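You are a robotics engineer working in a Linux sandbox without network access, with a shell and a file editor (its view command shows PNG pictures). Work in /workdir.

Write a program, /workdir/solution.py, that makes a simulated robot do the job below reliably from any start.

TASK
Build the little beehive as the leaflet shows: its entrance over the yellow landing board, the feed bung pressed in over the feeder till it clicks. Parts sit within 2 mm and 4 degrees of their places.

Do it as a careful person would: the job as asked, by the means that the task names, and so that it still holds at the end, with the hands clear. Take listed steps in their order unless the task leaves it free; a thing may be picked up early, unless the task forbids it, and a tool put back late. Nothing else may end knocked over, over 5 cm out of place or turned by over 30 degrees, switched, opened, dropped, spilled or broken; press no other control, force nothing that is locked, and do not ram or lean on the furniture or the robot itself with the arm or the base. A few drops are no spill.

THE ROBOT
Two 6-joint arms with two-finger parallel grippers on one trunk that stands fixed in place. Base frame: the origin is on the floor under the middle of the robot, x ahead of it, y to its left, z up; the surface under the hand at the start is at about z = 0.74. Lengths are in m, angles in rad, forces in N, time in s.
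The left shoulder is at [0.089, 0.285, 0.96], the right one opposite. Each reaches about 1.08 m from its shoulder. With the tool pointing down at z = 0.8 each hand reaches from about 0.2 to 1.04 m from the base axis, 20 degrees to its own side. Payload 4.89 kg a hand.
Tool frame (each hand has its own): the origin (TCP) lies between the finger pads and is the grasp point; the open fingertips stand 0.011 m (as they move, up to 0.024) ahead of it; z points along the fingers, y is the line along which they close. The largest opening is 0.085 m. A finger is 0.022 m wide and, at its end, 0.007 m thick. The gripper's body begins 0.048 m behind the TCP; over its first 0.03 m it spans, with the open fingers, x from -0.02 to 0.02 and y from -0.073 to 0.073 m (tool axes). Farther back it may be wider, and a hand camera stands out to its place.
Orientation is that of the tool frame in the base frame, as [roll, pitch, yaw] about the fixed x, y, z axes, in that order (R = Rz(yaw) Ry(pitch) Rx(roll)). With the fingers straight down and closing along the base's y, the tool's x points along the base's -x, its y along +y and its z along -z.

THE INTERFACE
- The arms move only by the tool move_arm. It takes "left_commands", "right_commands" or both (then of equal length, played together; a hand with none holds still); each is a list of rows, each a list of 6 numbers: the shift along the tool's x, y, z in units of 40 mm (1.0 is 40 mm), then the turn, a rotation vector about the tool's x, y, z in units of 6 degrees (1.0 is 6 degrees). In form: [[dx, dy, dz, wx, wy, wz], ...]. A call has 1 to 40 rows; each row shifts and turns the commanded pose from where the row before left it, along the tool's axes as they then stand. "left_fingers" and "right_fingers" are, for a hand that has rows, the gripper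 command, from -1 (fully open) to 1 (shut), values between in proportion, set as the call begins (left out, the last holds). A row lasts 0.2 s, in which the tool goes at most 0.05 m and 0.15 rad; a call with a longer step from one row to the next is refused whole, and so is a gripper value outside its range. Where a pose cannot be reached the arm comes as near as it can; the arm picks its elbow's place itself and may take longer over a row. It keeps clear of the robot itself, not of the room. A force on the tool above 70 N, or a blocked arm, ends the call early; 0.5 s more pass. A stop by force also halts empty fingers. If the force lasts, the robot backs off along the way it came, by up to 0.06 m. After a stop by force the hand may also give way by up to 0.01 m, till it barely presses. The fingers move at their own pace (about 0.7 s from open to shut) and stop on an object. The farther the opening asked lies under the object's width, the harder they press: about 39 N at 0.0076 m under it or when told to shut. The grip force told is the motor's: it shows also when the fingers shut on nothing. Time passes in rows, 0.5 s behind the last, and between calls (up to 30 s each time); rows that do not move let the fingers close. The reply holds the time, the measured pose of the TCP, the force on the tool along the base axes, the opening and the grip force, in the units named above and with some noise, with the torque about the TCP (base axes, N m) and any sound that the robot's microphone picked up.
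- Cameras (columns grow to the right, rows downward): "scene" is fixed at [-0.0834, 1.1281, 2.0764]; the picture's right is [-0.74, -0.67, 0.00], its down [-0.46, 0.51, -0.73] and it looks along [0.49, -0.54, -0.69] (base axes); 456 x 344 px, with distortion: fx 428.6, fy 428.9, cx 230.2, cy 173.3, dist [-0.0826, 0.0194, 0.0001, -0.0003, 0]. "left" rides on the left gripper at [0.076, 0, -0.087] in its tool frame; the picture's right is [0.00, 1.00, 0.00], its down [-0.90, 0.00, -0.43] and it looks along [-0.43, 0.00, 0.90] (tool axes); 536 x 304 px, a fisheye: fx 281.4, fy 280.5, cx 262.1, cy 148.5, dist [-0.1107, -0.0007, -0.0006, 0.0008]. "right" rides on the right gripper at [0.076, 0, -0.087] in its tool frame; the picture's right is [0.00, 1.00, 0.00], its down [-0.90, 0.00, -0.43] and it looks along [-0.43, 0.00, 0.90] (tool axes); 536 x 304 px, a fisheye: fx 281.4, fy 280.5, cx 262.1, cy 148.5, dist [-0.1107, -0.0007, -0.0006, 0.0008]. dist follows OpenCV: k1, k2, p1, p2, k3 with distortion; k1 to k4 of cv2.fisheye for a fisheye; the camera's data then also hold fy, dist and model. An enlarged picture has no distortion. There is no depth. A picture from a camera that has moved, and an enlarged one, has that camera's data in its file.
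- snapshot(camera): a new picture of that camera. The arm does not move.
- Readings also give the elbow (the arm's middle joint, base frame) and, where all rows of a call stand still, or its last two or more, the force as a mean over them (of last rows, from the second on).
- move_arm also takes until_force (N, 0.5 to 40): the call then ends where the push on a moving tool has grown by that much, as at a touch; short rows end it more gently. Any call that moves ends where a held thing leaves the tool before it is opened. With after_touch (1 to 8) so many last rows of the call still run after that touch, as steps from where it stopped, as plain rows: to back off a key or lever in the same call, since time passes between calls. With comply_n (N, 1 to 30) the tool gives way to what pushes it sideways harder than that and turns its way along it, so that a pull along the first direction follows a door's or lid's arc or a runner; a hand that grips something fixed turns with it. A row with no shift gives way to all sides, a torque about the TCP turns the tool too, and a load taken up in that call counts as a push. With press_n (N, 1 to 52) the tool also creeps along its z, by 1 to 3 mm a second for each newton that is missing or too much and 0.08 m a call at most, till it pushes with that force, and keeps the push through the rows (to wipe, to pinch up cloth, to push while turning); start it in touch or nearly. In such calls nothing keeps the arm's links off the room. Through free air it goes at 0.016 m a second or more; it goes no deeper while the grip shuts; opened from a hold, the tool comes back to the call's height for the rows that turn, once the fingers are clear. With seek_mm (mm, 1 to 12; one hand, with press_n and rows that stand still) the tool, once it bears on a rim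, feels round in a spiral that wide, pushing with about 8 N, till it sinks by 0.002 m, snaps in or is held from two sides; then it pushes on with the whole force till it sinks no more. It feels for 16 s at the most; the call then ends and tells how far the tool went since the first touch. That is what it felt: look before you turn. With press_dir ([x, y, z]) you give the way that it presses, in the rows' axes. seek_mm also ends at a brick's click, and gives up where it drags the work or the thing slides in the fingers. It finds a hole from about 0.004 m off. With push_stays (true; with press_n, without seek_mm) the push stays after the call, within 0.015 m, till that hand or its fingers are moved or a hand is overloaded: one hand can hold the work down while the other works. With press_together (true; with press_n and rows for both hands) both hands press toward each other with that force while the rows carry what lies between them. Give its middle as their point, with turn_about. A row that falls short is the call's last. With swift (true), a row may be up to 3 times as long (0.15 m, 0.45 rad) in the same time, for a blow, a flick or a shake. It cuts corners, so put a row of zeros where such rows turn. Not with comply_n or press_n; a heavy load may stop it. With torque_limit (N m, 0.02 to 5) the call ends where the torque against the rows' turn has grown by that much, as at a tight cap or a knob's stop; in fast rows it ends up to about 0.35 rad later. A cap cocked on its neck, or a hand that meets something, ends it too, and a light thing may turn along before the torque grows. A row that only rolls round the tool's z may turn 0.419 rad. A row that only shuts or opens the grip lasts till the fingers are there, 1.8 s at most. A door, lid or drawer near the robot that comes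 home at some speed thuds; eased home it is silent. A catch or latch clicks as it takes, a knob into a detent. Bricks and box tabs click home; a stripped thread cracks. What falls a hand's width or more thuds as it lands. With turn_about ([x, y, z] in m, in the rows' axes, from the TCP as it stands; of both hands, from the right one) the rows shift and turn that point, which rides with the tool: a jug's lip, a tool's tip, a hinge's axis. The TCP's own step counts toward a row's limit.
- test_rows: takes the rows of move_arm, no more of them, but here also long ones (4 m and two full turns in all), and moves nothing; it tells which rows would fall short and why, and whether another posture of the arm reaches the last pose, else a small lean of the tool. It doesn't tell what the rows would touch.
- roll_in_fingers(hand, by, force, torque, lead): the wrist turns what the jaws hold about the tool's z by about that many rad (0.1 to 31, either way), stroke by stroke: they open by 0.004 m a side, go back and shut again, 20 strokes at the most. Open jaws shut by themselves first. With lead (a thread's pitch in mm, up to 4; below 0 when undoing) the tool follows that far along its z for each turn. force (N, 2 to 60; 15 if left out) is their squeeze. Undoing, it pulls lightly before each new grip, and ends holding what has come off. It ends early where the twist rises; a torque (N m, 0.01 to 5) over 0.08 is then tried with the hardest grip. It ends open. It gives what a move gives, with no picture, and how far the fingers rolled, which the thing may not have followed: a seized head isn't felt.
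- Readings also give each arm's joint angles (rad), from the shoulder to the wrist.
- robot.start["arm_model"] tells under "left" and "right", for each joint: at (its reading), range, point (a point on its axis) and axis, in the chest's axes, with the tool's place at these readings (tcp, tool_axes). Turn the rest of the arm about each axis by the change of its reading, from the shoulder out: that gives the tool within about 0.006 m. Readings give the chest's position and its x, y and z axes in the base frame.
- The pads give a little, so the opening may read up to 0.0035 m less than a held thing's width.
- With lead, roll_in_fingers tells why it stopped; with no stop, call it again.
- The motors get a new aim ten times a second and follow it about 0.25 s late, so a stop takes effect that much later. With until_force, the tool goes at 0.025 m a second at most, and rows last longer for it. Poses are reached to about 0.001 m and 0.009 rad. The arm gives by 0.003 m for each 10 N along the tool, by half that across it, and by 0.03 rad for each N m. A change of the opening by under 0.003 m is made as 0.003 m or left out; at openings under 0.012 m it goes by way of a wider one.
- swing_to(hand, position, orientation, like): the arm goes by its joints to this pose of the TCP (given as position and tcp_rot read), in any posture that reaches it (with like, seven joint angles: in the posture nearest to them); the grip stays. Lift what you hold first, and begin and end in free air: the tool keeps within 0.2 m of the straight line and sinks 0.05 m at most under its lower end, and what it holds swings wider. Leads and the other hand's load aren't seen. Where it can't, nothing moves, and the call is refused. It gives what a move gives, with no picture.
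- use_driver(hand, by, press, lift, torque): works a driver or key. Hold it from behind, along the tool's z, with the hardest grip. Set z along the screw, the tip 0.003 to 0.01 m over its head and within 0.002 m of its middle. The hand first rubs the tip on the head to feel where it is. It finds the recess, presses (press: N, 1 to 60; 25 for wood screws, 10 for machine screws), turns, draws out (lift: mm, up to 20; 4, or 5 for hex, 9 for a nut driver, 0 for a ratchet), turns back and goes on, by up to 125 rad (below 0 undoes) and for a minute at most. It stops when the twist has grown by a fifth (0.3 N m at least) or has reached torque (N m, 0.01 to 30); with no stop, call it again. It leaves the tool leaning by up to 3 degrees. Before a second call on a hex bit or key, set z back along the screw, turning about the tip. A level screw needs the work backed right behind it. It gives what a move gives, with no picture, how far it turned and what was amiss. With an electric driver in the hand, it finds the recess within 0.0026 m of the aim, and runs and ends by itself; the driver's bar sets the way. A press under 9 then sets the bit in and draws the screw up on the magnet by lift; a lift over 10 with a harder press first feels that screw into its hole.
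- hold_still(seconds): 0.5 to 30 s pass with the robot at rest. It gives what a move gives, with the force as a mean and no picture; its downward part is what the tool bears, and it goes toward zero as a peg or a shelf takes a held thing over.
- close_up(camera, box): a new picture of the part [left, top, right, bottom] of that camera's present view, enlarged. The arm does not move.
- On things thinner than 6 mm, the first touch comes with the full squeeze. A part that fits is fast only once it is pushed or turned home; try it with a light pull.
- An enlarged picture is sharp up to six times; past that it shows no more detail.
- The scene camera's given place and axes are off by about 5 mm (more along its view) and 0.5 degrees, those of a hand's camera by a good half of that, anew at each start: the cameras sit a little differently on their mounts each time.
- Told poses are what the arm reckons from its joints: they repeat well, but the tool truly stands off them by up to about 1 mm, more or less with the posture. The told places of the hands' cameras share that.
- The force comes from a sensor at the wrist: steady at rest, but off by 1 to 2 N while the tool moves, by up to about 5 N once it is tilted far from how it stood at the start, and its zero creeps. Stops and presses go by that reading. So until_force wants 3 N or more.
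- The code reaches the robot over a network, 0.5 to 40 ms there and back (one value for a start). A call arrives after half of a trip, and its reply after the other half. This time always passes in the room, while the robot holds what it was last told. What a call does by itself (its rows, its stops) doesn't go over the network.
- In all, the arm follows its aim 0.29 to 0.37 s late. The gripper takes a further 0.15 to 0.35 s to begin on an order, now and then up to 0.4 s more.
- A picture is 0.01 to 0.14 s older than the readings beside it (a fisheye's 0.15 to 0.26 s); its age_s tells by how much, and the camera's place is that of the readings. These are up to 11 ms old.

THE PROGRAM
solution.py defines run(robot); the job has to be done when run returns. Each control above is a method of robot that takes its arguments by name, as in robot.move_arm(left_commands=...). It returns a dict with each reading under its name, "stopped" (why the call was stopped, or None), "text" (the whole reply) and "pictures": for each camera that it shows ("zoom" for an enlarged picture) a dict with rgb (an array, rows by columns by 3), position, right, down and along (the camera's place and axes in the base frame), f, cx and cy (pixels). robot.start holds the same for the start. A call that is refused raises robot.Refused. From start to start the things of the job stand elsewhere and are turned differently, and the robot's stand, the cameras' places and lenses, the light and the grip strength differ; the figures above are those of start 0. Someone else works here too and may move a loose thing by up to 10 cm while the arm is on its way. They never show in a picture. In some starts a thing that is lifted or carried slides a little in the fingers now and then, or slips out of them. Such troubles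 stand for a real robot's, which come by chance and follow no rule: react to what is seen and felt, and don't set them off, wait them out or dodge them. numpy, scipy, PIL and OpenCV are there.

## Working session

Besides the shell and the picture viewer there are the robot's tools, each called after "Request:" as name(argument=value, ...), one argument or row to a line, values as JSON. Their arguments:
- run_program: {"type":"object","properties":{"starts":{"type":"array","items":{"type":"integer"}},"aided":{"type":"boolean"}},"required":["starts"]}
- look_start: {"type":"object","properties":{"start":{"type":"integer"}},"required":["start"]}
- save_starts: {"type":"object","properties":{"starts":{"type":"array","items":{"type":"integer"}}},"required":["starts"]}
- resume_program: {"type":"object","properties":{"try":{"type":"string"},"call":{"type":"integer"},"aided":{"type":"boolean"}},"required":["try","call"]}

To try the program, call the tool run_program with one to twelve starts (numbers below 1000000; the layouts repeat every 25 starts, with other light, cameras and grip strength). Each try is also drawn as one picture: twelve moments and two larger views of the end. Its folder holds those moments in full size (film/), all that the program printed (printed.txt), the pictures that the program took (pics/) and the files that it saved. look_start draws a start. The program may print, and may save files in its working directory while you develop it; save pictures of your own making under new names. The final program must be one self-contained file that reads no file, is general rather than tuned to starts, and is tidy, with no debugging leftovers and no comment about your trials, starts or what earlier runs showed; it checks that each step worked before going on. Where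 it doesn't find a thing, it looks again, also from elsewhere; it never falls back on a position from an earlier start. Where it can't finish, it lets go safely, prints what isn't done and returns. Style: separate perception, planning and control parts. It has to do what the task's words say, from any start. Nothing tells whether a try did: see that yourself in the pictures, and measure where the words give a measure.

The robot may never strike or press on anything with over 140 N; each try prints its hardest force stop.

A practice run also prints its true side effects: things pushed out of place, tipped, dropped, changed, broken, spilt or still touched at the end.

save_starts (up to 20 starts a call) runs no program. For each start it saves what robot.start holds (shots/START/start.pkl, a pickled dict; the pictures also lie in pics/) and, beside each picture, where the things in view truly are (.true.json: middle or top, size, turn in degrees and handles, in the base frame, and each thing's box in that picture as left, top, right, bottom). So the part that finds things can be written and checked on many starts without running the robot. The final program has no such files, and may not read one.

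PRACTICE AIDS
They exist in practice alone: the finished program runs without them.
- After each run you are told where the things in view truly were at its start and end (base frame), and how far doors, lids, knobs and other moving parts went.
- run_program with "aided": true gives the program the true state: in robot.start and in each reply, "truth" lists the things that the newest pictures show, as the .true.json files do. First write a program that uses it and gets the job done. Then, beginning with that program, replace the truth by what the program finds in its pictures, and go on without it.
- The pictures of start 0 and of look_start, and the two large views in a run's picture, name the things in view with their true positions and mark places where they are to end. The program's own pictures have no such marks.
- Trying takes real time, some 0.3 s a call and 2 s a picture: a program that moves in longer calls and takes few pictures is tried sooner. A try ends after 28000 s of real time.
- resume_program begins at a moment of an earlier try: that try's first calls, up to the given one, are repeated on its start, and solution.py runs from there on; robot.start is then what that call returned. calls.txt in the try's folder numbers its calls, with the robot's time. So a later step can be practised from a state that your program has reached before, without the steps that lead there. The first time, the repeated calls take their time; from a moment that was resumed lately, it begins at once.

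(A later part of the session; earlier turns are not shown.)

Request:
run_program(
  starts=[87,88,89,90,91,92,93,94,95,96],
  aided=true,
)

```text
start 87: the program ran to its end; ended at 2449 s after 1276 calls; force stops 0; side effects: hive frame0 on the floor; picture: runs/031_start87/film.png
truly, at the start (base frame, m): hive floor middle [0.956, 0.026, 0.75], turned 109.0 degrees; mesh screen middle [0.68, -0.012, 0.749], turned -90.0 degrees; hive body middle [0.963, 0.305, 0.795], turned -119.0 degrees; entrance slide middle [0.803, 0.512, 0.745], turned -129.0 degrees; division board middle [0.776, 0.213, 0.796], turned -85.0 degrees; wax frame middle [0.764, 0.35, 0.788], turned -85.0 degrees; wax frame middle [0.768, 0.305, 0.788], turned -85.0 degrees; wax frame middle [0.772, 0.259, 0.788], turned -85.0 degrees; fondant feeder middle [0.727, 0.096, 0.788], turned -120.0 degrees; crown board middle [0.731, -0.215, 0.755], turned -87.0 degrees; cell plug middle [0.66, -0.372, 0.757], turned -21.0 degrees; hive roof middle [0.949, -0.24, 0.764], turned -2.0 degrees; feed bung middle [0.839, -0.366, 0.753], turned 4.0 degrees; frame rack middle [0.769, 0.301, 0.751], turned -85.0 degrees; bung block middle [0.745, -0.375, 0.752], turned -90.0 degrees
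truly, at the end (base frame, m): hive floor middle [0.759, 0.0, 0.75], turned 2.0 degrees; hive body middle [0.759, 0.014, 0.809], turned 2.0 degrees; entrance slide middle [0.711, -0.062, 0.791], turned 2.0 degrees; wax frame middle [0.272, -0.102, 0.035], turned 156.0 degrees; wax frame middle [0.733, 0.019, 0.817], turned 2.0 degrees; crown board middle [0.759, 0.02, 0.875], turned 1.0 degrees; cell plug middle [0.714, 0.019, 0.87], turned -20.0 degrees; hive roof middle [0.759, 0.02, 0.892], turned 1.0 degrees; bung block middle [0.745, -0.375, 0.752], turned -90.0 degrees; frame rack middle [0.767, 0.3, 0.751], turned -84.0 degrees
DROP mesh screen h65 [ 0.71 -0.4 ] 119.8
Trying again, as the mesh screen slipped out of the fingers
Trying again, as the mesh screen doesn't go in
Trying again, as the mesh screen doesn't go in
DROP body h135 [0.96 0.29] 586.4
Trying again, as the body slipped out of the fingers
DROP entrance slide h108 [0.79 0.41] 704.0
Trying again, as the entrance slide slipped out of the fingers
Trying again, as the entrance slide doesn't sit in the fingers as it should
Trying again, as the division board doesn't go in
DROP wax frame h135 [0.66 0.17] 1276.2
Trying again, as the wax frame slipped out of the fingers
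Trying again, as the wax frame is not to be seen
Trying again, as the wax frame is not to be seen
Trying again, as the wax frame is not to be seen
Trying again, as the wax frame is not to be seen
Trying again, as the wax frame is not to be seen
Trying again, as the wax frame is not to be seen
Trying again, as the wax frame is not to be seen
SKIPPING after the wax frame is not to be seen
DROP crown board h14 [ 0.73 -0.22] 2190.8
Trying again, as the crown board slipped out of the fingers
Trying again, as the fingers missed the feed bung
Trying again, as the feed bung has moved
The hive is built.

start 88: the program ran to its end; ended at 1760 s after 893 calls; force stops 2, the hardest at 75 N; side effects: none; picture: runs/031_start88/film.png
truly, at the start (base frame, m): hive floor middle [0.89, -0.047, 0.75], turned -4.0 degrees; mesh screen middle [0.682, -0.05, 0.749], turned 135.0 degrees; hive body middle [0.949, 0.314, 0.795], turned -175.0 degrees; entrance slide middle [0.8, 0.478, 0.745], turned -89.0 degrees; division board middle [0.759, 0.179, 0.796], turned -85.0 degrees; wax frame middle [0.747, 0.316, 0.788], turned -85.0 degrees; wax frame middle [0.751, 0.271, 0.788], turned -85.0 degrees; wax frame middle [0.755, 0.225, 0.788], turned -85.0 degrees; fondant feeder middle [0.909, 0.144, 0.788], turned 76.0 degrees; crown board middle [0.684, -0.276, 0.755], turned -97.0 degrees; cell plug middle [0.932, -0.415, 0.757], turned -13.0 degrees; hive roof middle [0.87, -0.267, 0.764], turned -89.0 degrees; feed bung middle [0.741, -0.509, 0.753], turned -54.0 degrees; frame rack middle [0.752, 0.267, 0.751], turned -85.0 degrees; bung block middle [0.695, -0.425, 0.752], turned -90.0 degrees
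truly, at the end (base frame, m): hive floor middle [0.719, -0.019, 0.75], turned 0.0 degrees; hive body middle [0.719, -0.006, 0.809], turned 0.0 degrees; entrance slide middle [0.67, -0.08, 0.791], turned 0.0 degrees; crown board middle [0.718, -0.001, 0.875], turned 1.0 degrees; cell plug middle [0.805, -0.143, 0.751], turned -55.0 degrees; hive roof middle [0.724, 0.0, 0.902], turned 0.0 degrees; bung block middle [0.695, -0.425, 0.752], turned -90.0 degrees; frame rack middle [0.752, 0.266, 0.751], turned -85.0 degrees
DROP wax frame h141 [0.69 0.  ] 508.6
Trying again, as the wax frame slipped out of the fingers
DROP cell plug h153 [ 0.75 -0.12] 715.8
Trying again, as the cell plug slipped out of the fingers
Trying again, as there is no way to move the cell plug
Trying again, as there is no way to move the cell plug
Trying again, as there is no way to move the cell plug
Trying again, as there is no way to move the cell plug
Trying again, as there is no way to move the cell plug
Trying again, as there is no way to move the cell plug
Trying again, as there is no way to move the cell plug
SKIPPING after there is no way to move the cell plug
DROP roof h168 [0.72 0.  ] 1238.2
Trying again, as the roof slipped out of the fingers
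Trying again, as the roof is not to be seen
Trying again, as the roof is not to be seen
Trying again, as the fingers missed the roof
Trying again, as the roof has moved
Trying again, as the fingers missed the roof
Trying again, as the fingers missed the roof
Trying again, as the roof doesn't go in
SKIPPING after the roof doesn't go in
Giving up, as the roof doesn't go in. Not done: fitting the roof

start 89: the program ran to its end; ended at 2311 s after 1056 calls; force stops 0; side effects: none; picture: runs/031_start89/film.png
truly, at the start (base frame, m): hive floor middle [0.894, 0.034, 0.75], turned -81.0 degrees; mesh screen middle [0.713, -0.004, 0.749], turned -89.0 degrees; hive body middle [1.007, 0.27, 0.795], turned -77.0 degrees; entrance slide middle [0.9, 0.447, 0.745], turned -149.0 degrees; division board middle [0.824, 0.216, 0.796], turned -84.0 degrees; wax frame middle [0.808, 0.354, 0.788], turned -84.0 degrees; wax frame middle [0.813, 0.308, 0.788], turned -84.0 degrees; wax frame middle [0.818, 0.262, 0.788], turned -84.0 degrees; fondant feeder middle [0.683, 0.089, 0.788], turned -89.0 degrees; crown board middle [0.745, -0.218, 0.755], turned -92.0 degrees; cell plug middle [0.717, -0.464, 0.757], turned -50.0 degrees; hive roof middle [0.949, -0.229, 0.764], turned -67.0 degrees; feed bung middle [0.843, -0.416, 0.753], turned -15.0 degrees; bung block middle [0.745, -0.375, 0.752], turned -90.0 degrees; frame rack middle [0.814, 0.304, 0.751], turned -84.0 degrees
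truly, at the end (base frame, m): hive floor middle [0.741, 0.001, 0.75], turned -90.0 degrees; hive body middle [0.755, 0.001, 0.809], turned -90.0 degrees; entrance slide middle [0.822, 0.263, 0.784], turned -174.0 degrees; wax frame middle [0.761, 0.063, 0.817], turned -90.0 degrees; wax frame middle [0.762, 0.027, 0.817], turned -90.0 degrees; wax frame middle [0.761, -0.009, 0.817], turned -90.0 degrees; crown board middle [0.761, 0.001, 0.875], turned -90.0 degrees; cell plug middle [0.761, 0.046, 0.87], turned -49.0 degrees; hive roof middle [0.761, 0.001, 0.892], turned 89.0 degrees; feed bung middle [0.761, -0.059, 0.875], turned -15.0 degrees; bung block middle [0.745, -0.375, 0.752], turned -90.0 degrees
DROP mesh screen h106 [0.72 0.4 ] 119.5
Trying again, as the mesh screen slipped out of the fingers
DROP body h13 [1.01 0.27] 285.4
Trying again, as the body slipped out of the fingers
DROP entrance slide h113 [0.84 0.32] 417.0
Trying again, as the entrance slide slipped out of the fingers
Trying again, as there is no way to move the entrance slide
Trying again, as there is no way to move the entrance slide
Trying again, as there is no way to move the entrance slide
Trying again, as the entrance slide is not where it seemed to be
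Trying again, as there is no way to move the entrance slide
Trying again, as the entrance slide is not where it seemed to be
Trying again, as the entrance slide is not to be seen
SKIPPING after the entrance slide is not to be seen
DROP division board h33 [0.82 0.22] 1354.4
Trying again, as the division board slipped out of the fingers
Trying again, as the fingers met something on their way to the wax frame
Trying again, as the fingers met something on their way to the wax frame
Trying again, as the fingers met something on their way to the wax frame
Trying again, as the fingers met something on their way to the wax frame
Trying again, as the fingers missed the wax frame
Trying again, as the fingers met something on their way to the wax frame
Trying again, as the fingers met something on their way to the wax frame
DROP wax frame h135 [0.76 0.06] 1907.1
Trying again, as the wax frame slipped out of the fingers
Trying again, as there is no way to move the wax frame
Trying again, as there is no way to move the wax frame
The hive is built.

start 90: the program ran to its end; ended at 2063 s after 965 calls; force stops 0; side effects: hive frame0 on the floor; picture: runs/031_start90/film.png
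truly, at the start (base frame, m): hive floor middle [0.899, -0.038, 0.75], turned 57.0 degrees; mesh screen middle [0.697, -0.14, 0.749], turned -114.0 degrees; hive body middle [1.003, 0.231, 0.795], turned -2.0 degrees; entrance slide middle [0.792, 0.365, 0.759], turned -32.0 degrees; division board middle [0.795, 0.172, 0.796], turned -74.0 degrees; wax frame middle [0.758, 0.305, 0.788], turned -74.0 degrees; wax frame middle [0.77, 0.261, 0.788], turned -74.0 degrees; wax frame middle [0.783, 0.216, 0.788], turned -74.0 degrees; fondant feeder middle [0.681, 0.063, 0.788], turned 1.0 degrees; crown board middle [0.723, -0.322, 0.755], turned -86.0 degrees; cell plug middle [0.713, -0.536, 0.757], turned 132.0 degrees; hive roof middle [0.907, -0.353, 0.764], turned -94.0 degrees; feed bung middle [0.656, -0.473, 0.753], turned -83.0 degrees; bung block middle [0.745, -0.475, 0.752], turned -90.0 degrees; frame rack middle [0.771, 0.257, 0.751], turned -74.0 degrees
truly, at the end (base frame, m): hive floor middle [0.775, 0.003, 0.75], turned -15.0 degrees; hive body middle [0.778, 0.016, 0.809], turned -15.0 degrees; entrance slide middle [0.711, -0.041, 0.791], turned -16.0 degrees; division board middle [0.815, 0.012, 0.808], turned -15.0 degrees; wax frame middle [0.15, 0.26, 0.009], turned -170.0 degrees; wax frame middle [0.754, 0.029, 0.817], turned 165.0 degrees; wax frame middle [0.79, 0.019, 0.817], turned -15.0 degrees; fondant feeder middle [0.844, 0.005, 0.808], turned -15.0 degrees; crown board middle [0.78, 0.022, 0.875], turned -16.0 degrees; cell plug middle [0.738, 0.034, 0.87], turned 147.0 degrees; hive roof middle [0.78, 0.022, 0.892], turned -16.0 degrees; feed bung middle [0.838, 0.006, 0.875], turned -69.0 degrees; bung block middle [0.745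, -0.475, 0.752], turned -90.0 degrees
DROP mesh screen h38 [0.76 0.03] 154.2
Trying again, as the mesh screen slipped out of the fingers
Trying again, as the mesh screen doesn't go in
DROP division board h121 [0.79 0.17] 558.4
Trying again, as the division board slipped out of the fingers
DROP wax frame h34 [0.78 0.22] 713.6
Trying again, as the wax frame slipped out of the fingers
DROP wax frame h96 [0.74 0.23] 823.1
Trying again, as the wax frame slipped out of the fingers
DROP wax frame h82 [0.72 0.26] 1021.1
Trying again, as the wax frame slipped out of the fingers
Trying again, as the wax frame is not to be seen
Trying again, as the wax frame is not to be seen
Trying again, as the wax frame is not to be seen
Trying again, as the wax frame is not to be seen
Trying again, as the wax frame is not to be seen
Trying again, as the wax frame is not to be seen
Trying again, as the wax frame is not to be seen
SKIPPING after the wax frame is not to be seen
The hive is built.

start 91: the program ran to its end; ended at 1521 s after 791 calls; force stops 0; side effects: none; picture: runs/031_start91/film.png
truly, at the start (base frame, m): hive floor middle [0.862, -0.006, 0.75], turned 16.0 degrees; mesh screen middle [0.667, -0.086, 0.749], turned -26.0 degrees; hive body middle [0.893, 0.262, 0.795], turned 78.0 degrees; entrance slide middle [0.678, 0.387, 0.745], turned 138.0 degrees; division board middle [0.678, 0.132, 0.796], turned -83.0 degrees; wax frame middle [0.661, 0.269, 0.788], turned -83.0 degrees; wax frame middle [0.667, 0.223, 0.788], turned -83.0 degrees; wax frame middle [0.672, 0.177, 0.788], turned -83.0 degrees; fondant feeder middle [0.675, 0.03, 0.788], turned -127.0 degrees; crown board middle [0.682, -0.275, 0.755], turned -99.0 degrees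; cell plug middle [0.73, -0.541, 0.757], turned -9.0 degrees; hive roof middle [0.918, -0.409, 0.764], turned -85.0 degrees; feed bung middle [0.863, -0.208, 0.753], turned 21.0 degrees; frame rack middle [0.667, 0.219, 0.751], turned -83.0 degrees; bung block middle [0.695, -0.425, 0.752], turned -90.0 degrees
truly, at the end (base frame, m): hive floor middle [0.763, -0.009, 0.75], turned -60.0 degrees; hive body middle [0.775, -0.002, 0.809], turned -60.0 degrees; entrance slide middle [0.686, 0.004, 0.791], turned -60.0 degrees; wax frame middle [0.766, 0.023, 0.817], turned -60.0 degrees; crown board middle [0.779, 0.001, 0.875], turned -60.0 degrees; cell plug middle [0.756, 0.039, 0.87], turned 141.0 degrees; hive roof middle [0.78, 0.001, 0.892], turned -60.0 degrees; feed bung middle [0.809, -0.051, 0.875], turned 27.0 degrees; bung block middle [0.695, -0.425, 0.752], turned -90.0 degrees; frame rack middle [0.667, 0.219, 0.751], turned -83.0 degrees
DROP mesh screen h31 [0.77 0.02] 151.2
Trying again, as the mesh screen slipped out of the fingers
Trying again, as the entrance slide needs another grip
DROP entrance slide h18 [0.65 0.36] 351.6
Trying again, as the entrance slide slipped out of the fingers
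DROP division board h26 [0.68 0.13] 490.8
Trying again, as the division board slipped out of the fingers
Trying again, as the division board doesn't go in
DROP crown board h24 [ 0.68 -0.28] 1028.8
Trying again, as the crown board slipped out of the fingers
DROP feed bung h47 [ 0.86 -0.21] 1134.3
Trying again, as the feed bung slipped out of the fingers
Trying again, as the fingers missed the cell plug
Trying again, as the cell plug has moved
Trying again, as the cell plug slipped out of the fingers
The hive is built.

start 92: the program ran to its end; ended at 1251 s after 645 calls; force stops 0; side effects: none; picture: runs/031_start92/film.png
truly, at the start (base frame, m): hive floor middle [0.815, -0.029, 0.75], turned -81.0 degrees; mesh screen middle [0.66, -0.122, 0.749], turned 90.0 degrees; hive body middle [1.085, 0.122, 0.795], turned -34.0 degrees; entrance slide middle [0.674, 0.373, 0.745], turned -147.0 degrees; division board middle [0.779, 0.207, 0.796], turned -118.0 degrees; wax frame middle [0.843, 0.329, 0.788], turned -118.0 degrees; wax frame middle [0.821, 0.288, 0.788], turned -118.0 degrees; wax frame middle [0.8, 0.247, 0.788], turned -118.0 degrees; fondant feeder middle [0.669, 0.011, 0.788], turned -169.0 degrees; crown board middle [0.69, -0.315, 0.755], turned -90.0 degrees; cell plug middle [0.593, -0.456, 0.757], turned 155.0 degrees; hive roof middle [0.869, -0.349, 0.764], turned -100.0 degrees; feed bung middle [0.611, -0.521, 0.753], turned -71.0 degrees; frame rack middle [0.82, 0.285, 0.751], turned -118.0 degrees
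truly, at the end (base frame, m): hive floor middle [0.721, 0.045, 0.75], turned -105.0 degrees; mesh screen middle [0.746, 0.064, 0.763], turned 75.0 degrees; hive body middle [0.734, 0.041, 0.809], turned -105.0 degrees; entrance slide middle [0.676, 0.108, 0.791], turned -105.0 degrees; division board middle [0.73, 0.003, 0.808], turned -105.0 degrees; wax frame middle [0.846, 0.338, 0.788], turned -117.0 degrees; wax frame middle [0.824, 0.297, 0.788], turned -117.0 degrees; wax frame middle [0.803, 0.256, 0.788], turned -117.0 degrees; fondant feeder middle [0.724, -0.024, 0.808], turned -105.0 degrees; crown board middle [0.69, -0.315, 0.755], turned -90.0 degrees; cell plug middle [0.593, -0.456, 0.757], turned 155.0 degrees; hive roof middle [0.869, -0.349, 0.764], turned -100.0 degrees; feed bung middle [0.611, -0.521, 0.753], turned -71.0 degrees; bung block middle [0.695, -0.475, 0.752], turned -90.0 degrees
DROP feeder h44 [0.65 0.31] 83.5
Trying again, as the feeder slipped out of the fingers
DROP body h143 [0.8  0.07] 263.5
Trying again, as the body slipped out of the fingers
Trying again, as the entrance slide has moved
DROP entrance slide h51 [0.71 0.44] 432.9
Trying again, as the entrance slide slipped out of the fingers
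Trying again, as the body is not where it was
Trying again, as the body is not where it was
Trying again, as the body is not where it was
Trying again, as the body is not where it was
Trying again, as the body is not where it was
Trying again, as the body is not where it was
Trying again, as the body is not where it was
Trying again, as the body is not where it was
SKIPPING after the body is not where it was
Giving up, as the body is not where it was. Not done: fitting the feeder, fitting the wax frame, fitting the wax frame, fitting the wax frame, fitting the crown board, fitting the feed bung, fitting the cell plug, fitting the roof

start 93: the program ran to its end; ended at 1326 s after 641 calls; force stops 0; side effects: none; picture: runs/031_start93/film.png
truly, at the start (base frame, m): hive floor middle [0.9, 0.02, 0.75], turned -18.0 degrees; mesh screen middle [0.725, -0.066, 0.749], turned -82.0 degrees; hive body middle [0.979, 0.289, 0.795], turned 139.0 degrees; entrance slide middle [0.685, 0.39, 0.755], turned -159.0 degrees; division board middle [0.717, 0.186, 0.796], turned -91.0 degrees; wax frame middle [0.719, 0.324, 0.788], turned -91.0 degrees; wax frame middle [0.718, 0.278, 0.788], turned -91.0 degrees; wax frame middle [0.718, 0.232, 0.788], turned -91.0 degrees; fondant feeder middle [0.721, 0.096, 0.788], turned 0.0 degrees; crown board middle [0.723, -0.239, 0.755], turned 94.0 degrees; cell plug middle [0.665, -0.375, 0.757], turned 37.0 degrees; hive roof middle [0.936, -0.226, 0.764], turned -93.0 degrees; feed bung middle [0.792, -0.51, 0.753], turned -132.0 degrees; frame rack middle [0.718, 0.274, 0.751], turned -91.0 degrees; bung block middle [0.745, -0.425, 0.752], turned -90.0 degrees
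truly, at the end (base frame, m): hive floor middle [0.763, -0.019, 0.75], turned -1.0 degrees; hive body middle [0.764, -0.006, 0.809], turned -1.0 degrees; entrance slide middle [0.713, -0.079, 0.791], turned -1.0 degrees; wax frame middle [0.738, 0.0, 0.817], turned 180.0 degrees; crown board middle [0.763, 0.0, 0.875], turned -1.0 degrees; cell plug middle [0.719, 0.0, 0.87], turned 165.0 degrees; hive roof middle [0.763, 0.001, 0.892], turned 179.0 degrees; feed bung middle [0.823, -0.001, 0.875], turned -132.0 degrees; frame rack middle [0.718, 0.274, 0.751], turned -91.0 degrees; bung block middle [0.745, -0.425, 0.752], turned -90.0 degrees
DROP feeder h113 [0.72 0.1 ] 101.5
Trying again, as the feeder slipped out of the fingers
Trying again, as the mesh screen slipped out of the fingers
Trying again, as the mesh screen slipped out of the fingers
DROP entrance slide h106 [0.67 0.3 ] 489.9
Trying again, as the entrance slide slipped out of the fingers
Trying again, as the entrance slide has moved
Trying again, as the fingers missed the feed bung
Trying again, as the feed bung has moved
DROP cell plug h177 [ 0.71 -0.04] 1138.1
Trying again, as the cell plug slipped out of the fingers
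The hive is built.

start 94: the program ran to its end; ended at 1767 s after 814 calls; force stops 0; side effects: hive feeder on the floor; picture: runs/031_start94/film.png
truly, at the start (base frame, m): hive floor middle [0.907, -0.029, 0.75], turned 146.0 degrees; mesh screen middle [0.715, -0.122, 0.749], turned -98.0 degrees; hive body middle [1.105, 0.187, 0.795], turned 179.0 degrees; entrance slide middle [0.875, 0.398, 0.745], turned 180.0 degrees; division board middle [0.735, 0.132, 0.796], turned -90.0 degrees; wax frame middle [0.735, 0.27, 0.788], turned -90.0 degrees; wax frame middle [0.735, 0.224, 0.788], turned -90.0 degrees; wax frame middle [0.735, 0.178, 0.788], turned -90.0 degrees; fondant feeder middle [0.695, 0.01, 0.788], turned -161.0 degrees; crown board middle [0.723, -0.298, 0.755], turned 85.0 degrees; cell plug middle [0.701, -0.516, 0.757], turned 45.0 degrees; hive roof middle [0.937, -0.297, 0.764], turned 9.0 degrees; feed bung middle [0.723, -0.566, 0.753], turned 2.0 degrees; frame rack middle [0.735, 0.22, 0.751], turned -90.0 degrees; bung block middle [0.745, -0.475, 0.752], turned -90.0 degrees
truly, at the end (base frame, m): hive floor middle [0.759, -0.017, 0.75], turned 0.0 degrees; mesh screen middle [0.733, 0.002, 0.763], turned 179.0 degrees; hive body middle [0.759, -0.003, 0.809], turned 0.0 degrees; entrance slide middle [0.709, -0.077, 0.791], turned 0.0 degrees; division board middle [0.796, 0.002, 0.808], turned 0.0 degrees; wax frame middle [0.697, 0.003, 0.817], turned 0.0 degrees; wax frame middle [0.732, 0.003, 0.817], turned 0.0 degrees; wax frame middle [0.768, 0.002, 0.817], turned 0.0 degrees; fondant feeder middle [0.455, 0.307, 0.048], turned -173.0 degrees; crown board middle [0.759, 0.003,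 0.875], turned 0.0 degrees; cell plug middle [0.714, 0.003, 0.87], turned 45.0 degrees; hive roof middle [0.759, 0.003, 0.892], turned -1.0 degrees; feed bung middle [0.819, 0.003, 0.875], turned 0.0 degrees; bung block middle [0.745, -0.475, 0.752], turned -90.0 degrees; frame rack middle [0.735, 0.219, 0.751], turned -90.0 degrees
DROP feeder h117 [0.62 0.24] 80.1
Trying again, as the feeder slipped out of the fingers
DROP body h49 [0.97 0.22] 318.8
Trying again, as the body slipped out of the fingers
DROP entrance slide h25 [0.88 0.36] 448.7
Trying again, as the entrance slide slipped out of the fingers
Trying again, as there is no way to move the feeder
Trying again, as there is no way to move the feeder
Trying again, as there is no way to move the feeder
Trying again, as the feeder is not where it was
Trying again, as the feeder has moved
Trying again, as the feeder has moved
Trying again, as the right hand fell short (None)
Trying again, as the right hand fell short (None)
SKIPPING after the right hand fell short (None)
DROP wax frame h216 [0.77 0.  ] 1060.5
Trying again, as the wax frame slipped out of the fingers
Trying again, as the wax frame is not to be seen
DROP wax frame h92 [0.72 0.2 ] 1419.3
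Trying again, as the wax frame slipped out of the fingers
The hive is built.

start 95: the program ran to its end; ended at 808 s after 374 calls; force stops 0; side effects: none; picture: runs/031_start95/film.png
truly, at the start (base frame, m): hive floor middle [0.89, -0.012, 0.75], turned 39.0 degrees; mesh screen middle [0.633, -0.018, 0.749], turned 6.0 degrees; hive body middle [0.923, 0.353, 0.795], turned -81.0 degrees; entrance slide middle [0.74, 0.412, 0.745], turned 93.0 degrees; division board middle [0.694, 0.178, 0.796], turned -85.0 degrees; wax frame middle [0.683, 0.316, 0.788], turned -85.0 degrees; wax frame middle [0.687, 0.27, 0.788], turned -85.0 degrees; wax frame middle [0.691, 0.224, 0.788], turned -85.0 degrees; fondant feeder middle [0.691, 0.087, 0.788], turned -88.0 degrees; crown board middle [0.667, -0.28, 0.755], turned -91.0 degrees; cell plug middle [0.653, -0.493, 0.757], turned 173.0 degrees; hive roof middle [0.925, -0.365, 0.764], turned 84.0 degrees; feed bung middle [0.769, -0.502, 0.753], turned 87.0 degrees; frame rack middle [0.687, 0.266, 0.751], turned -85.0 degrees; bung block middle [0.695, -0.425, 0.752], turned -90.0 degrees
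truly, at the end (base frame, m): hive floor middle [0.89, -0.012, 0.75], turned 39.0 degrees; mesh screen middle [0.684, 0.149, 0.749], turned 5.0 degrees; hive body middle [0.923, 0.353, 0.795], turned -81.0 degrees; entrance slide middle [0.74, 0.412, 0.745], turned 93.0 degrees; division board middle [0.694, 0.181, 0.796], turned -85.0 degrees; wax frame middle [0.683, 0.316, 0.788], turned -86.0 degrees; wax frame middle [0.687, 0.27, 0.788], turned -85.0 degrees; wax frame middle [0.691, 0.224, 0.788], turned -86.0 degrees; fondant feeder middle [0.691, 0.087, 0.788], turned -88.0 degrees; crown board middle [0.667, -0.28, 0.755], turned -91.0 degrees; cell plug middle [0.653, -0.493, 0.757], turned 173.0 degrees; hive roof middle [0.925, -0.365, 0.764], turned 84.0 degrees; feed bung middle [0.769, -0.502, 0.753], turned 87.0 degrees; bung block middle [0.695, -0.425, 0.752], turned -90.0 degrees; frame rack middle [0.687, 0.266, 0.751], turned -85.0 degrees
DROP mesh screen h128 [0.64 0.08] 81.3
Trying again, as the mesh screen slipped out of the fingers
Trying again, as the mesh screen is not to be seen
Trying again, as the mesh screen is not to be seen
Trying again, as the mesh screen is not to be seen
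Trying again, as the mesh screen is not to be seen
Trying again, as the mesh screen is not where it seemed to be
Trying again, as the mesh screen is not to be seen
Trying again, as the mesh screen is not where it seemed to be
SKIPPING after the mesh screen is not where it seemed to be
Giving up, as the mesh screen is not where it seemed to be. Not done: placing the floor, fitting the mesh screen, fitting the body, fitting the entrance slide, fitting the division board, fitting the feeder, fitting the wax frame, fitting the wax frame, fitting the wax frame, fitting the crown board, fitting the feed bung, fitting the cell plug, fitting the roof

start 96: the program ran to its end; ended at 1710 s after 809 calls; force stops 0; side effects: none; picture: runs/031_start96/film.png
truly, at the start (base frame, m): hive floor middle [0.872, 0.169, 0.75], turned 102.0 degrees; mesh screen middle [0.673, 0.087, 0.749], turned 128.0 degrees; hive body middle [0.888, 0.403, 0.795], turned -2.0 degrees; entrance slide middle [0.657, 0.604, 0.745], turned 144.0 degrees; division board middle [0.691, 0.326, 0.796], turned -94.0 degrees; wax frame middle [0.701, 0.464, 0.788], turned -94.0 degrees; wax frame middle [0.697, 0.418, 0.788], turned -94.0 degrees; wax frame middle [0.694, 0.372, 0.788], turned -94.0 degrees; fondant feeder middle [0.688, 0.209, 0.788], turned -67.0 degrees; crown board middle [0.69, -0.115, 0.755], turned -90.0 degrees; cell plug middle [0.588, 0.019, 0.757], turned 144.0 degrees; hive roof middle [0.891, -0.204, 0.764], turned -107.0 degrees; feed bung middle [0.725, -0.304, 0.753], turned 100.0 degrees; frame rack middle [0.697, 0.414, 0.751], turned -94.0 degrees; bung block middle [0.666, -0.27, 0.752], turned -81.0 degrees
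truly, at the end (base frame, m): hive floor middle [0.706, -0.098, 0.75], turned 15.0 degrees; mesh screen middle [0.676, -0.087, 0.763], turned -165.0 degrees; hive body middle [0.702, -0.085, 0.809], turned 15.0 degrees; entrance slide middle [0.672, -0.169, 0.791], turned 15.0 degrees; division board middle [0.683, 0.064, 0.743], turned -112.0 degrees; wax frame middle [0.64, -0.096, 0.817], turned -165.0 degrees; crown board middle [0.7, -0.08, 0.875], turned 15.0 degrees; cell plug middle [0.658, -0.092, 0.87], turned 159.0 degrees; hive roof middle [0.7, -0.08, 0.892], turned -165.0 degrees; feed bung middle [0.758, -0.065, 0.875], turned -33.0 degrees; bung block middle [0.666, -0.27, 0.752], turned -81.0 degrees; frame rack middle [0.697, 0.414, 0.751], turned -94.0 degrees
DROP floor h59 [0.77 0.  ] 145.2
Trying again, as the floor slipped out of the fingers
DROP mesh screen h47 [ 0.67 -0.03] 241.5
Trying again, as the mesh screen slipped out of the fingers
Trying again, as the entrance slide needs another grip
DROP entrance slide h50 [0.63 0.57] 421.5
Trying again, as the entrance slide slipped out of the fingers
DROP division board h141 [0.72 0.09] 553.1
Trying again, as the division board slipped out of the fingers
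Trying again, as there is no way to move the division board
Trying again, as there is no way to move the division board
Trying again, as there is no way to move the division board
Trying again, as there is no way to move the division board
Trying again, as there is no way to move the division board
Trying again, as there is no way to move the division board
Trying again, as there is no way to move the division board
SKIPPING after there is no way to move the division board
DROP feed bung h77 [ 0.73 -0.27] 1212.9
Trying again, as the feed bung slipped out of the fingers
Trying again, as there is no clear path for the right hand
Trying again, as there is no clear path for the left hand
Trying again, as the fingers missed the feed bung
The hive is built.
```

```bash
cd /workdir/runs; c() { cut -c1-${1:-150}; }; echo ==87; awk '/STEP mesh/{p=1} p' 031_start87/log.txt | head -50 | grep -v bias | c; echo; awk '/STEP division/{p=1} p' 031_start87/log.txt | head -34 | grep -v bias | c
```

```text
==87
STEP mesh screen right tilt 0 cost 0.5 t=186.9
  #10 update mesh screen q0.42 d[ 0.2 -0.2 -0.1] r[-0.  0.  0.] | err[0.3 0.3 1.9] yaw 0.2 tilt 0
  #11 grasped mesh screen q0.60 d[-0.3  1.3 -0. ] r[ 0.  -0.   0.3] | err[ 0.2 -0.4 -1.9] yaw -0.1 tilt 0
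  #12 held 0.59* 0.59 0.45 mesh screen q0.59 d[ 0.   0.1 -0.2] r[ 0.1 -0.   0. ] | err[ 0.1 -0.1 -1.7] yaw -0.3 tilt 0
  #13 update floor q0.51 d[-0.9  0.  -0.1] r[ 0.  -0.  -0.1] | err[ 0.1  0.  -0.1] yaw -0.1 tilt 0
  lowered: over 2.2 of 6, off [-0.5 -0.1] F [0.2 0.2 0.4]
  #14 held 0.62* 0.62 0.62 mesh screen q0.62 d[-0.1  0.1 -0. ] r[0.1 0.  0. ] | err[ 0.1  0.2 -2. ] yaw -0.3 tilt 0
  #15 update floor q0.55 d[ 0.   0.1 -0. ] r[ 0. -0.  0.] | err[ 0.1  0.1 -0.1] yaw -0.1 tilt 0
  lowered: over 2.1 of 6, off [-0.3  0.8] F [0.1 0.4 0.6]
  #16 held 0.60* 0.61 0.61 mesh screen q0.60 d[-0.1 -0.1  0.2] r[ 0.1 -0.   0. ] | err[-0.1  0.2 -2.1] yaw -0.3 tilt 0
  #17 update floor q0.48 d[-0.1 -0.2 -0.1] r[ 0. -0.  0.] | err[-0.  -0.1 -0.2] yaw -0.1 tilt 0
  lowered: over 2.0 of 6, off [-1.4  0.1] F [ 0.8  0.9 -0.2]
  #18 held 0.61* 0.60 0.62 mesh screen q0.61 d[-0.1 -0.   0.2] r[ 0. -0.  0.] | err[-0.6 -0.1 -1.7] yaw -0.3 tilt 0
  #19 update floor q0.54 d[ 0.6  0.1 -0. ] r[ 0. -0. -0.] | err[-0.4  0.  -0.2] yaw -0.1 tilt 0
  lowered: over 2.3 of 6, off [ 1.2 -0.1] F [0.9 0.3 0.4]
  #20 held 0.57* 0.57 0.45 mesh screen q0.57 d[-0.1 -0.  -0.2] r[ 0.1 -0.   0. ] | err[-1.   0.1 -2.4] yaw -0.3 tilt 0
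  #21 update floor q0.51 d[-1.   0.2 -0. ] r[ 0. -0.  0.] | err[-0.4  0.2 -0.3] yaw -0.1 tilt 0
  lowered: over 2.2 of 6, off [-0.2 -1.9] F [0.1 0.3 0.8]
  #22 held 0.61* 0.60 0.60 mesh screen q0.61 d[-0.2  0.3 -0.2] r[-0.  0.  0.] | err[-0.7  0.  -2. ] yaw -0.3 tilt 1
  #23 update floor q0.52 d[-0.   1.3 -0. ] r[ 0. -0. -0.] | err[ 0.5  0.5 -0.3] yaw -0.1 tilt 0
  lowered: over 2.2 of 6, off [-0.1  0.7] F [0.7 0.7 0.7]
  #24 held 0.62* 0.62 0.62 mesh screen q0.62 d[ 0.  -0.2  0.1] r[ 0.1 -0.  -0. ] | err[-0.5 -0.4 -2.4] yaw -0.3 tilt 1
  #25 update floor q0.55 d[ 0.2 -1.2 -0. ] r[ 0.  -0.   0.1] | err[-0.3  0.4 -0.3] yaw -0.0 tilt 0
  lowered: over 6.1 of 6, off [-1.7 -1.8] F [ 0.1 -0.8  0.1]
  #26 held 0.62* 0.62 0.63 mesh screen q0.62 d[ 0.3  0.8 -0.2] r[-0.1 -0.2  0. ] | err[-0.2  0.6 -1.9] yaw -0.3 tilt 1
  #27 update floor q0.54 d[-0.1  0.2 -0. ] r[ 0.  -0.  -0.1] | err[-0.5  0.6 -0.4] yaw -0.2 tilt 0
  lowered: over 5.9 of 6, off [1.3 1.9] F [ 0.4  0.2 -0.8]
  #28 held 0.59* 0.58 0.59 mesh screen q0.59 d[-0.1  0.1 -0.3] r[-0.  0. -0.] | err[-0.6  0.  -2. ] yaw -0.3 tilt 1
  #29 update floor q0.53 d[-0.1 -0.4 -0. ] r[ 0.  -0.   0.3] | err[ 0.4  0.3 -0.4] yaw 0.1 tilt 0
  lowered: over 4.5 of 6, off [-1.5  1.7] F [ 0.6  0.7 -0.9]
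  #30 held 0.62* 0.62 0.62 mesh screen q0.62 d[0.2 0.  0.2] r[0.  0.2 0.1] | err[-0.6  0.2 -2. ] yaw -0.4 tilt 1
  #31 update floor q0.51 d[ 0.5 -1.  -0. ] r[ 0.  -0.   0.2] | err[-0.1  0.2 -0.4] yaw 0.3 tilt 0
  lowered: over 5.2 of 6, off [ 0.7 -1.2] F [ 0.9  0.4 -0.9]
MISHAP the mesh screen doesn't go in 288.3
  #32 held 0.46* 0.48 0.48 mesh screen q0.46 d[-0.   0.1 -0.1] r[0.  0.1 0. ] | err[-0.6  0.4 -1.6] yaw 0.2 tilt 1
  group floor q0.33 moved [-0.8  0.6  0.1]
  group rack q0.26 moved [-0.1 -0.2  0. ]
STEP mesh screen right tilt 0 cost 0.5 t=334.9
  #33 update mesh screen q0.40 d[-0.4 -1.  -0.1] r[-0.   0.  -0.4] | err[-0.  -0.1  1.7] yaw 0.2 tilt 0
  #34 grasped mesh screen q0.58 d[-0.5  0.5 -0. ] r[-0.2 -0.   0. ] | err[-0.5  0.4 -1.7] yaw 0.1 tilt 0
  #35 held 0.62* 0.63 0.63 mesh screen q0.62 d[ 0.  -0.1  0.6] r[ 0.1 -0.  -0. ] | err[-0.   0.  -1.5] yaw 0.1 tilt 0
  #36 update floor q0.53 d[ 0.3 -0.3 -0. ] r[ 0.  -0.   0.1] | err[-0.5 -0.4 -0.4] yaw 0.5 tilt 0
  lowered: over 2.1 of 6, off [0.1 0.1] F [0.  0.3 0.7]
  #37 held 0.56* 0.56 0.48 mesh screen q0.56 d[-0.  -0.1 -0. ] r[ 0.1 -0.   0. ] | err[-1.1 -0.1 -2.2] yaw -0.5 tilt 0
  #38 update floor q0.51 d[ 0.   0.2 -0. ] r[ 0. -0.  0.] | err[ 0.5 -0.3 -0.4] yaw 0.5 tilt 0
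  lowered: over 2.2 of 6, off [0.2 0.2] F [0.9 0.7 1.3]
  #39 held 0.59* 0.59 0.60 mesh screen q0.59 d[-0.1 -0.   0. ] r[ 0.2 -0.  -0. ] | err[-0.6  0.1 -2.2] yaw -0.4 tilt 0
  #40 update floor q0.54 d[-0.5 -0.   0. ] r[-0. -0.  0.] | err[ 0.  -0.3 -0.4] yaw 0.5 tilt 0

STEP division board left tilt 0 cost 0.4 t=895.5
  #87 update division board q0.31 d[ 2.6 -0.6 -0. ] r[-0.   0.   1.1] | err[20.3  1.7  1. ] yaw 0.1 tilt 0
  #88 grasped division board q0.51 d[ 2.  -0.1  0. ] r[-0.4 -0.  -0. ] | err[-18.5   0.4  -0.1] yaw 0.1 tilt 1
  #89 held 0.38* 0.40 0.40 division board q0.38 d[-0.1  0.1 -0.2] r[-0.  -0.1 -0.1] | err[-19.1   0.2  -1. ] yaw -0.3 tilt 0
  #90 update body q0.47 d[0.1 0.4 0.1] r[0.  0.  0.1] | err[-0.6  0.8 -0.1] yaw 0.4 tilt 0
  lowered: over 104.6 of 104, off [ 1.5 -0.2] F [-1.1 -0.1 -0.6]
  #91 held 0.38* 0.38 0.39 division board q0.38 d[-0.2  0.   0.3] r[ 0.  -0.1 -0.2] | err[-18.5  -0.1  -1.2] yaw -0.3 tilt 0
  #92 update body q0.49 d[ 0.1 -0.1  0.1] r[0.  0.  0.1] | err[-0.5  0.7 -0. ] yaw 0.5 tilt 0
  lowered: over 104.2 of 104, off [-0.2 -0.2] F [-0.4 -0.3 -0.1]
  #93 held 0.39* 0.40 0.37 division board q0.39 d[-0.1 -0.  -0.1] r[ 0. -0.  0.] | err[-18.4  -0.   -0.6] yaw -0.3 tilt 0
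  #94 update body q0.52 d[-0.1 -0.1  0.1] r[-0.   0.  -0.1] | err[-0.6  0.6  0. ] yaw 0.4 tilt 0
  lowered: over 104.9 of 104, off [1.4 0.1] F [-0.7 -0.7 -0.6]
  #95 held 0.39* 0.40 0.40 division board q0.39 d[-0.  -0.1 -0.1] r[ 0. -0. -0.] | err[-18.7  -0.1  -1.3] yaw -0.3 tilt 0
  #96 update body q0.50 d[0.1 0.  0.1] r[-0.  0. -0.] | err[-0.5  0.6  0.1] yaw 0.4 tilt 0
  lowered: over 104.6 of 104, off [-1.2  0.5] F [-0.9 -0.4  0. ]
  #97 held 0.39* 0.40 0.40 division board q0.39 d[-0.1 -0.2 -0.1] r[-0.   0.  -0.1] | err[-19.4   0.3  -1.2] yaw -0.3 tilt 0
  #98 update body q0.50 d[-0.3  0.   0.1] r[-0.   0.   0.1] | err[-0.8  0.7  0.1] yaw 0.5 tilt 0
  lowered: over 104.6 of 104, off [-0.3  1.8] F [-0.9 -0.6 -0.3]
  #99 held 0.39* 0.39 0.39 division board q0.39 d[ 0.   0.  -0.4] r[ 0.1 -0.1 -0. ] | err[-19.3  -0.1  -1.4] yaw -0.2 tilt 0
  #100 update body q0.51 d[0.5 0.2 0. ] r[ 0.  0. -0.] | err[-0.3  0.8  0.2] yaw 0.4 tilt 0
  lowered: over 104.5 of 104, off [ 0.4 -1.5] F [-0.9 -0.5  0.4]
  #101 held 0.40* 0.42 0.44 division board q0.40 d[ 0.3  0.1 -0.2] r[ 0.1 -0.  -0. ] | err[-19.6  -0.3  -1.3] yaw -0.3 tilt 0
  #102 update body q0.51 d[-0.1 -0.3  0. ] r[-0.  0.  0.] | err[-0.4  0.6  0.2] yaw 0.4 tilt 0
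  lowered: over 104.4 of 104, off [1.6 1. ] F [-0.4 -0.2 -0.4]
  #103 held 0.37* 0.38 0.43 division board q0.37 d[-0.8  0.7  0.1] r[ 0. -0. -0.] | err[-18.9  -0.3  -1.7] yaw -0.3 tilt 0
  #104 update body q0.50 d[-0.3  0.1 -0. ] r[0. 0. 0.] | err[-0.6  0.7  0.2] yaw 0.5 tilt 0
  lowered: over 105.0 of 104, off [-1.8 -1. ] F [-0.7  0.   0.5]
  #105 held 0.40* 0.40 0.39 division board q0.40 d[ 0.2 -0.  -0.2] r[ 0.  -0.   0.1] | err[-19.    0.4  -1.8] yaw -0.4 tilt 0
  #106 update body q0.51 d[ 0.1 -0.   0. ] r[-0.  0. -0.] | err[-0.5  0.7  0.2] yaw 0.4 tilt 0
  lowered: over 104.9 of 104, off [ 1.6 -1.8] F [-0.8 -0.3 -0.6]
  #107 held 0.40* 0.40 0.41 division board q0.40 d[ 0.1 -0.2 -0.1] r[0. 0. 0.] | err[-19.    0.2  -1.7] yaw -0.4 tilt 0
  #108 update body q0.50 d[ 0.3 -0.2 -0.1] r[-0.  0. -0.] | err[-0.2  0.4  0.1] yaw 0.4 tilt 0
  lowered: over 104.6 of 104, off [-1.4  1.2] F [-0.7 -0.1 -0.2]
```

```bash
cd /workdir/runs; c() { cut -c1-${1:-150}; }; echo ==92; awk '/STEP feeder/{p=1} p' 031_start92/log.txt | head -24 | grep -v bias | c; echo ==95;  awk '/DROPPING/{p=1} p' 031_start95/log.txt | head -30 | grep -v bias | c
```

```text
==92
STEP feeder left tilt 60 cost 11.0 t=610.8
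  #38 update feeder q0.43 d[-0.5 -0.1  0.6] r[-0.  -1.8  0.3] | err[0.2 0.  0.3] yaw 65.3 tilt 90
  #39 held 0.46 0.57+ 0.58 feeder q0.57 d[-1.4  0.   0.5] r[-0.1 -0.7  0.1] | err[-1.8  0.   0.3] yaw 63.2 tilt 90
  #40 held 0.65+ 0.65 0.65 feeder q0.65 d[-0.2 -0.   0.2] r[ 0.2  0.1 -0. ] | err[-2.1  0.7  0.6] yaw 0.2 tilt 0
  #41 update body q0.00 d[0. 0. 0.] r[0. 0. 0.] | err[ 0.8  0.9 -0.1] yaw -0.0 tilt 0
MISHAP the body is not where it was 638.7
  #42 held 0.44+ 0.49 0.48 feeder q0.44 d[ 0.2 -0.2 -0.1] r[-0.1 -0.   0.1] | err[-2.4 -0.2 -0. ] yaw -1.0 tilt 89
  group floor q0.32 moved [-0.8 -1.2 -0.1]
  group rack q0.25 moved [ 3.3  8.5 -0. ]
STEP feeder left tilt 60 cost 11.0 t=688.2
  #43 update feeder q0.46 d[-0.3 -0.2  1.8] r[ 0.9 -3.4  0.2] | err[ 1.1 -0.4  0.8] yaw 65.7 tilt 90
  #44 held 0.45 0.60+ 0.59 feeder q0.60 d[-1.4 -0.5  0.7] r[-0.2 -0.4 -0.3] | err[-2.  -0.   0.2] yaw 13.0 tilt 90
  #45 held 0.29 0.61+ 0.62 feeder q0.61 d[-3.2 -0.1  1.8] r[ 0.1 -0.2  0. ] | err[-2.4  0.1  0.7] yaw 0.2 tilt 0
  #46 update body q0.00 d[0. 0. 0.] r[0. 0. 0.] | err[ 0.  -0.3 -0.2] yaw -0.1 tilt 0
MISHAP the body is not where it was 724.5
  #47 held 0.09 0.18 0.39+ feeder q0.39 d[ 9.4 -0.1 10.8] r[ 0.1 16.5  0.3] | err[-1.6 -0.5  1.9] yaw 0.9 tilt 74
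  group floor q0.37 moved [-0.1 -0.1 -0.1]
  group rack q0.25 moved [-0.6 -0.4  0.1]
STEP feeder left tilt 60 cost 12.5 t=777.4
  #48 update feeder q0.44 d[-0.2  0.1 -0.1] r[ 0.1 -0.2 -0. ] | err[ 1.1 -0.5  0.5] yaw -23.7 tilt 90
  #49 held 0.40 0.58+ 0.59 feeder q0.58 d[-1.6  0.3  0.3] r[ 0.  -1.6  0. ] | err[-1.8 -0.2 -0.2] yaw -68.1 tilt 90
  #50 held 0.57 0.64+ 0.64 feeder q0.64 d[0.4 0.1 0.9] r[-0.   1.4  0. ] | err[-2.8  0.   0.7] yaw -0.1 tilt 1
  #51 update body q0.00 d[0. 0. 0.] r[0. 0. 0.] | err[-0.1 -0.5 -0.3] yaw -0.1 tilt 0
MISHAP the body is not where it was 812.7
==95
DROPPING mesh screen h128 [0.64 0.08] 81.3
MISHAP the mesh screen slipped out of the fingers 86.5
  fallen mesh screen [0.06 0.04 0.04 0.04 0.04 0.04]
  #3 fallen h-0 tilt 0 mesh screen q0.06 d[-112.2  104.1 -138.6] r[-0.1  0.1 -4.5] | err[-154.    59.8   -0. ] yaw -5.9 tilt 154
  fallen mesh screen [0.05 0.04 0.04 0.03 0.03 0.03]
  #4 fallen h-0 tilt 0 mesh screen q0.05 d[  15.7   44.5 -138.6] r[-0.1  0.1 -3.4] | err[-26.1   0.2  -0. ] yaw -4.9 tilt 154
  group rack q0.21 moved [-0.1  0.2  0.1]
  locate mesh screen q0.13 (needs 0.14) [0.552 0.04  0.74 ]
MISHAP the mesh screen is not to be seen 165.7
  fallen mesh screen [0.11 0.07 0.06 0.05 0.04 0.03]
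  #5 fallen h22 tilt 0 mesh screen q0.11 d[  41.4   46.7 -116.5] r[-0.1  0.1  0.4] | err[-0.4  2.4 22.1] yaw -1.1 tilt 154
  fallen mesh screen [0.12 0.09 0.08 0.08 0.05]
  #6 fallen h0 tilt 0 mesh screen q0.12 d[  41.3   44.  -138.6] r[-0.1  0.1  0.6] | err[-0.6 -0.3  0. ] yaw -0.9 tilt 154
  group rack q0.23 moved [ 0.6 -0.3  0. ]
  locate division board q0.19 (needs 0.30) [ 0.735 -0.324  0.748]
  locate mesh screen q0.07 (needs 0.14) [ 0.58  -0.573  0.74 ]
MISHAP the mesh screen is not to be seen 263.5
  fallen mesh screen [0.09 0.06 0.05 0.05 0.05 0.04]
  #7 fallen h0 tilt 0 mesh screen q0.09 d[  44.4   44.  -138.6] r[-0.1  0.1  0.8] | err[ 2.6 -0.3  0. ] yaw -0.6 tilt 154
  fallen mesh screen [0.05 0.05 0.04 0.04 0.02]
  #8 fallen h0 tilt 0 mesh screen q0.05 d[  42.3   37.9 -138.6] r[-0.1  0.1  1.2] | err[ 0.5 -6.4  0.1] yaw -0.3 tilt 154
  group rack q0.24 moved [-0.3 -0.1 -0. ]
  locate mesh screen q0.09 (needs 0.14) [0.551 0.027 0.74 ]
MISHAP the mesh screen is not to be seen 355.0
  fallen mesh screen [0.06 0.05 0.05 0.05 0.05 0.04]
  #9 fallen h0 tilt 0 mesh screen q0.06 d[ -89.2  118.5 -138.6] r[-0.2  0.  86.1] | err[-131.    74.2    0. ] yaw 84.6 tilt 154
  fallen mesh screen [0.06 0.05 0.04 0.04 0.03 0.03]
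  #10 fallen h0 tilt 0 mesh screen q0.06 d[  38.1   43.9 -138.6] r[-0.1  0.1  0.7] | err[-3.8 -0.4  0. ] yaw -0.8 tilt 154
  group rack q0.28 moved [-0.3 -0.1 -0.1]
  locate mesh screen q0.12 (needs 0.14) [0.552 0.042 0.74 ]
```

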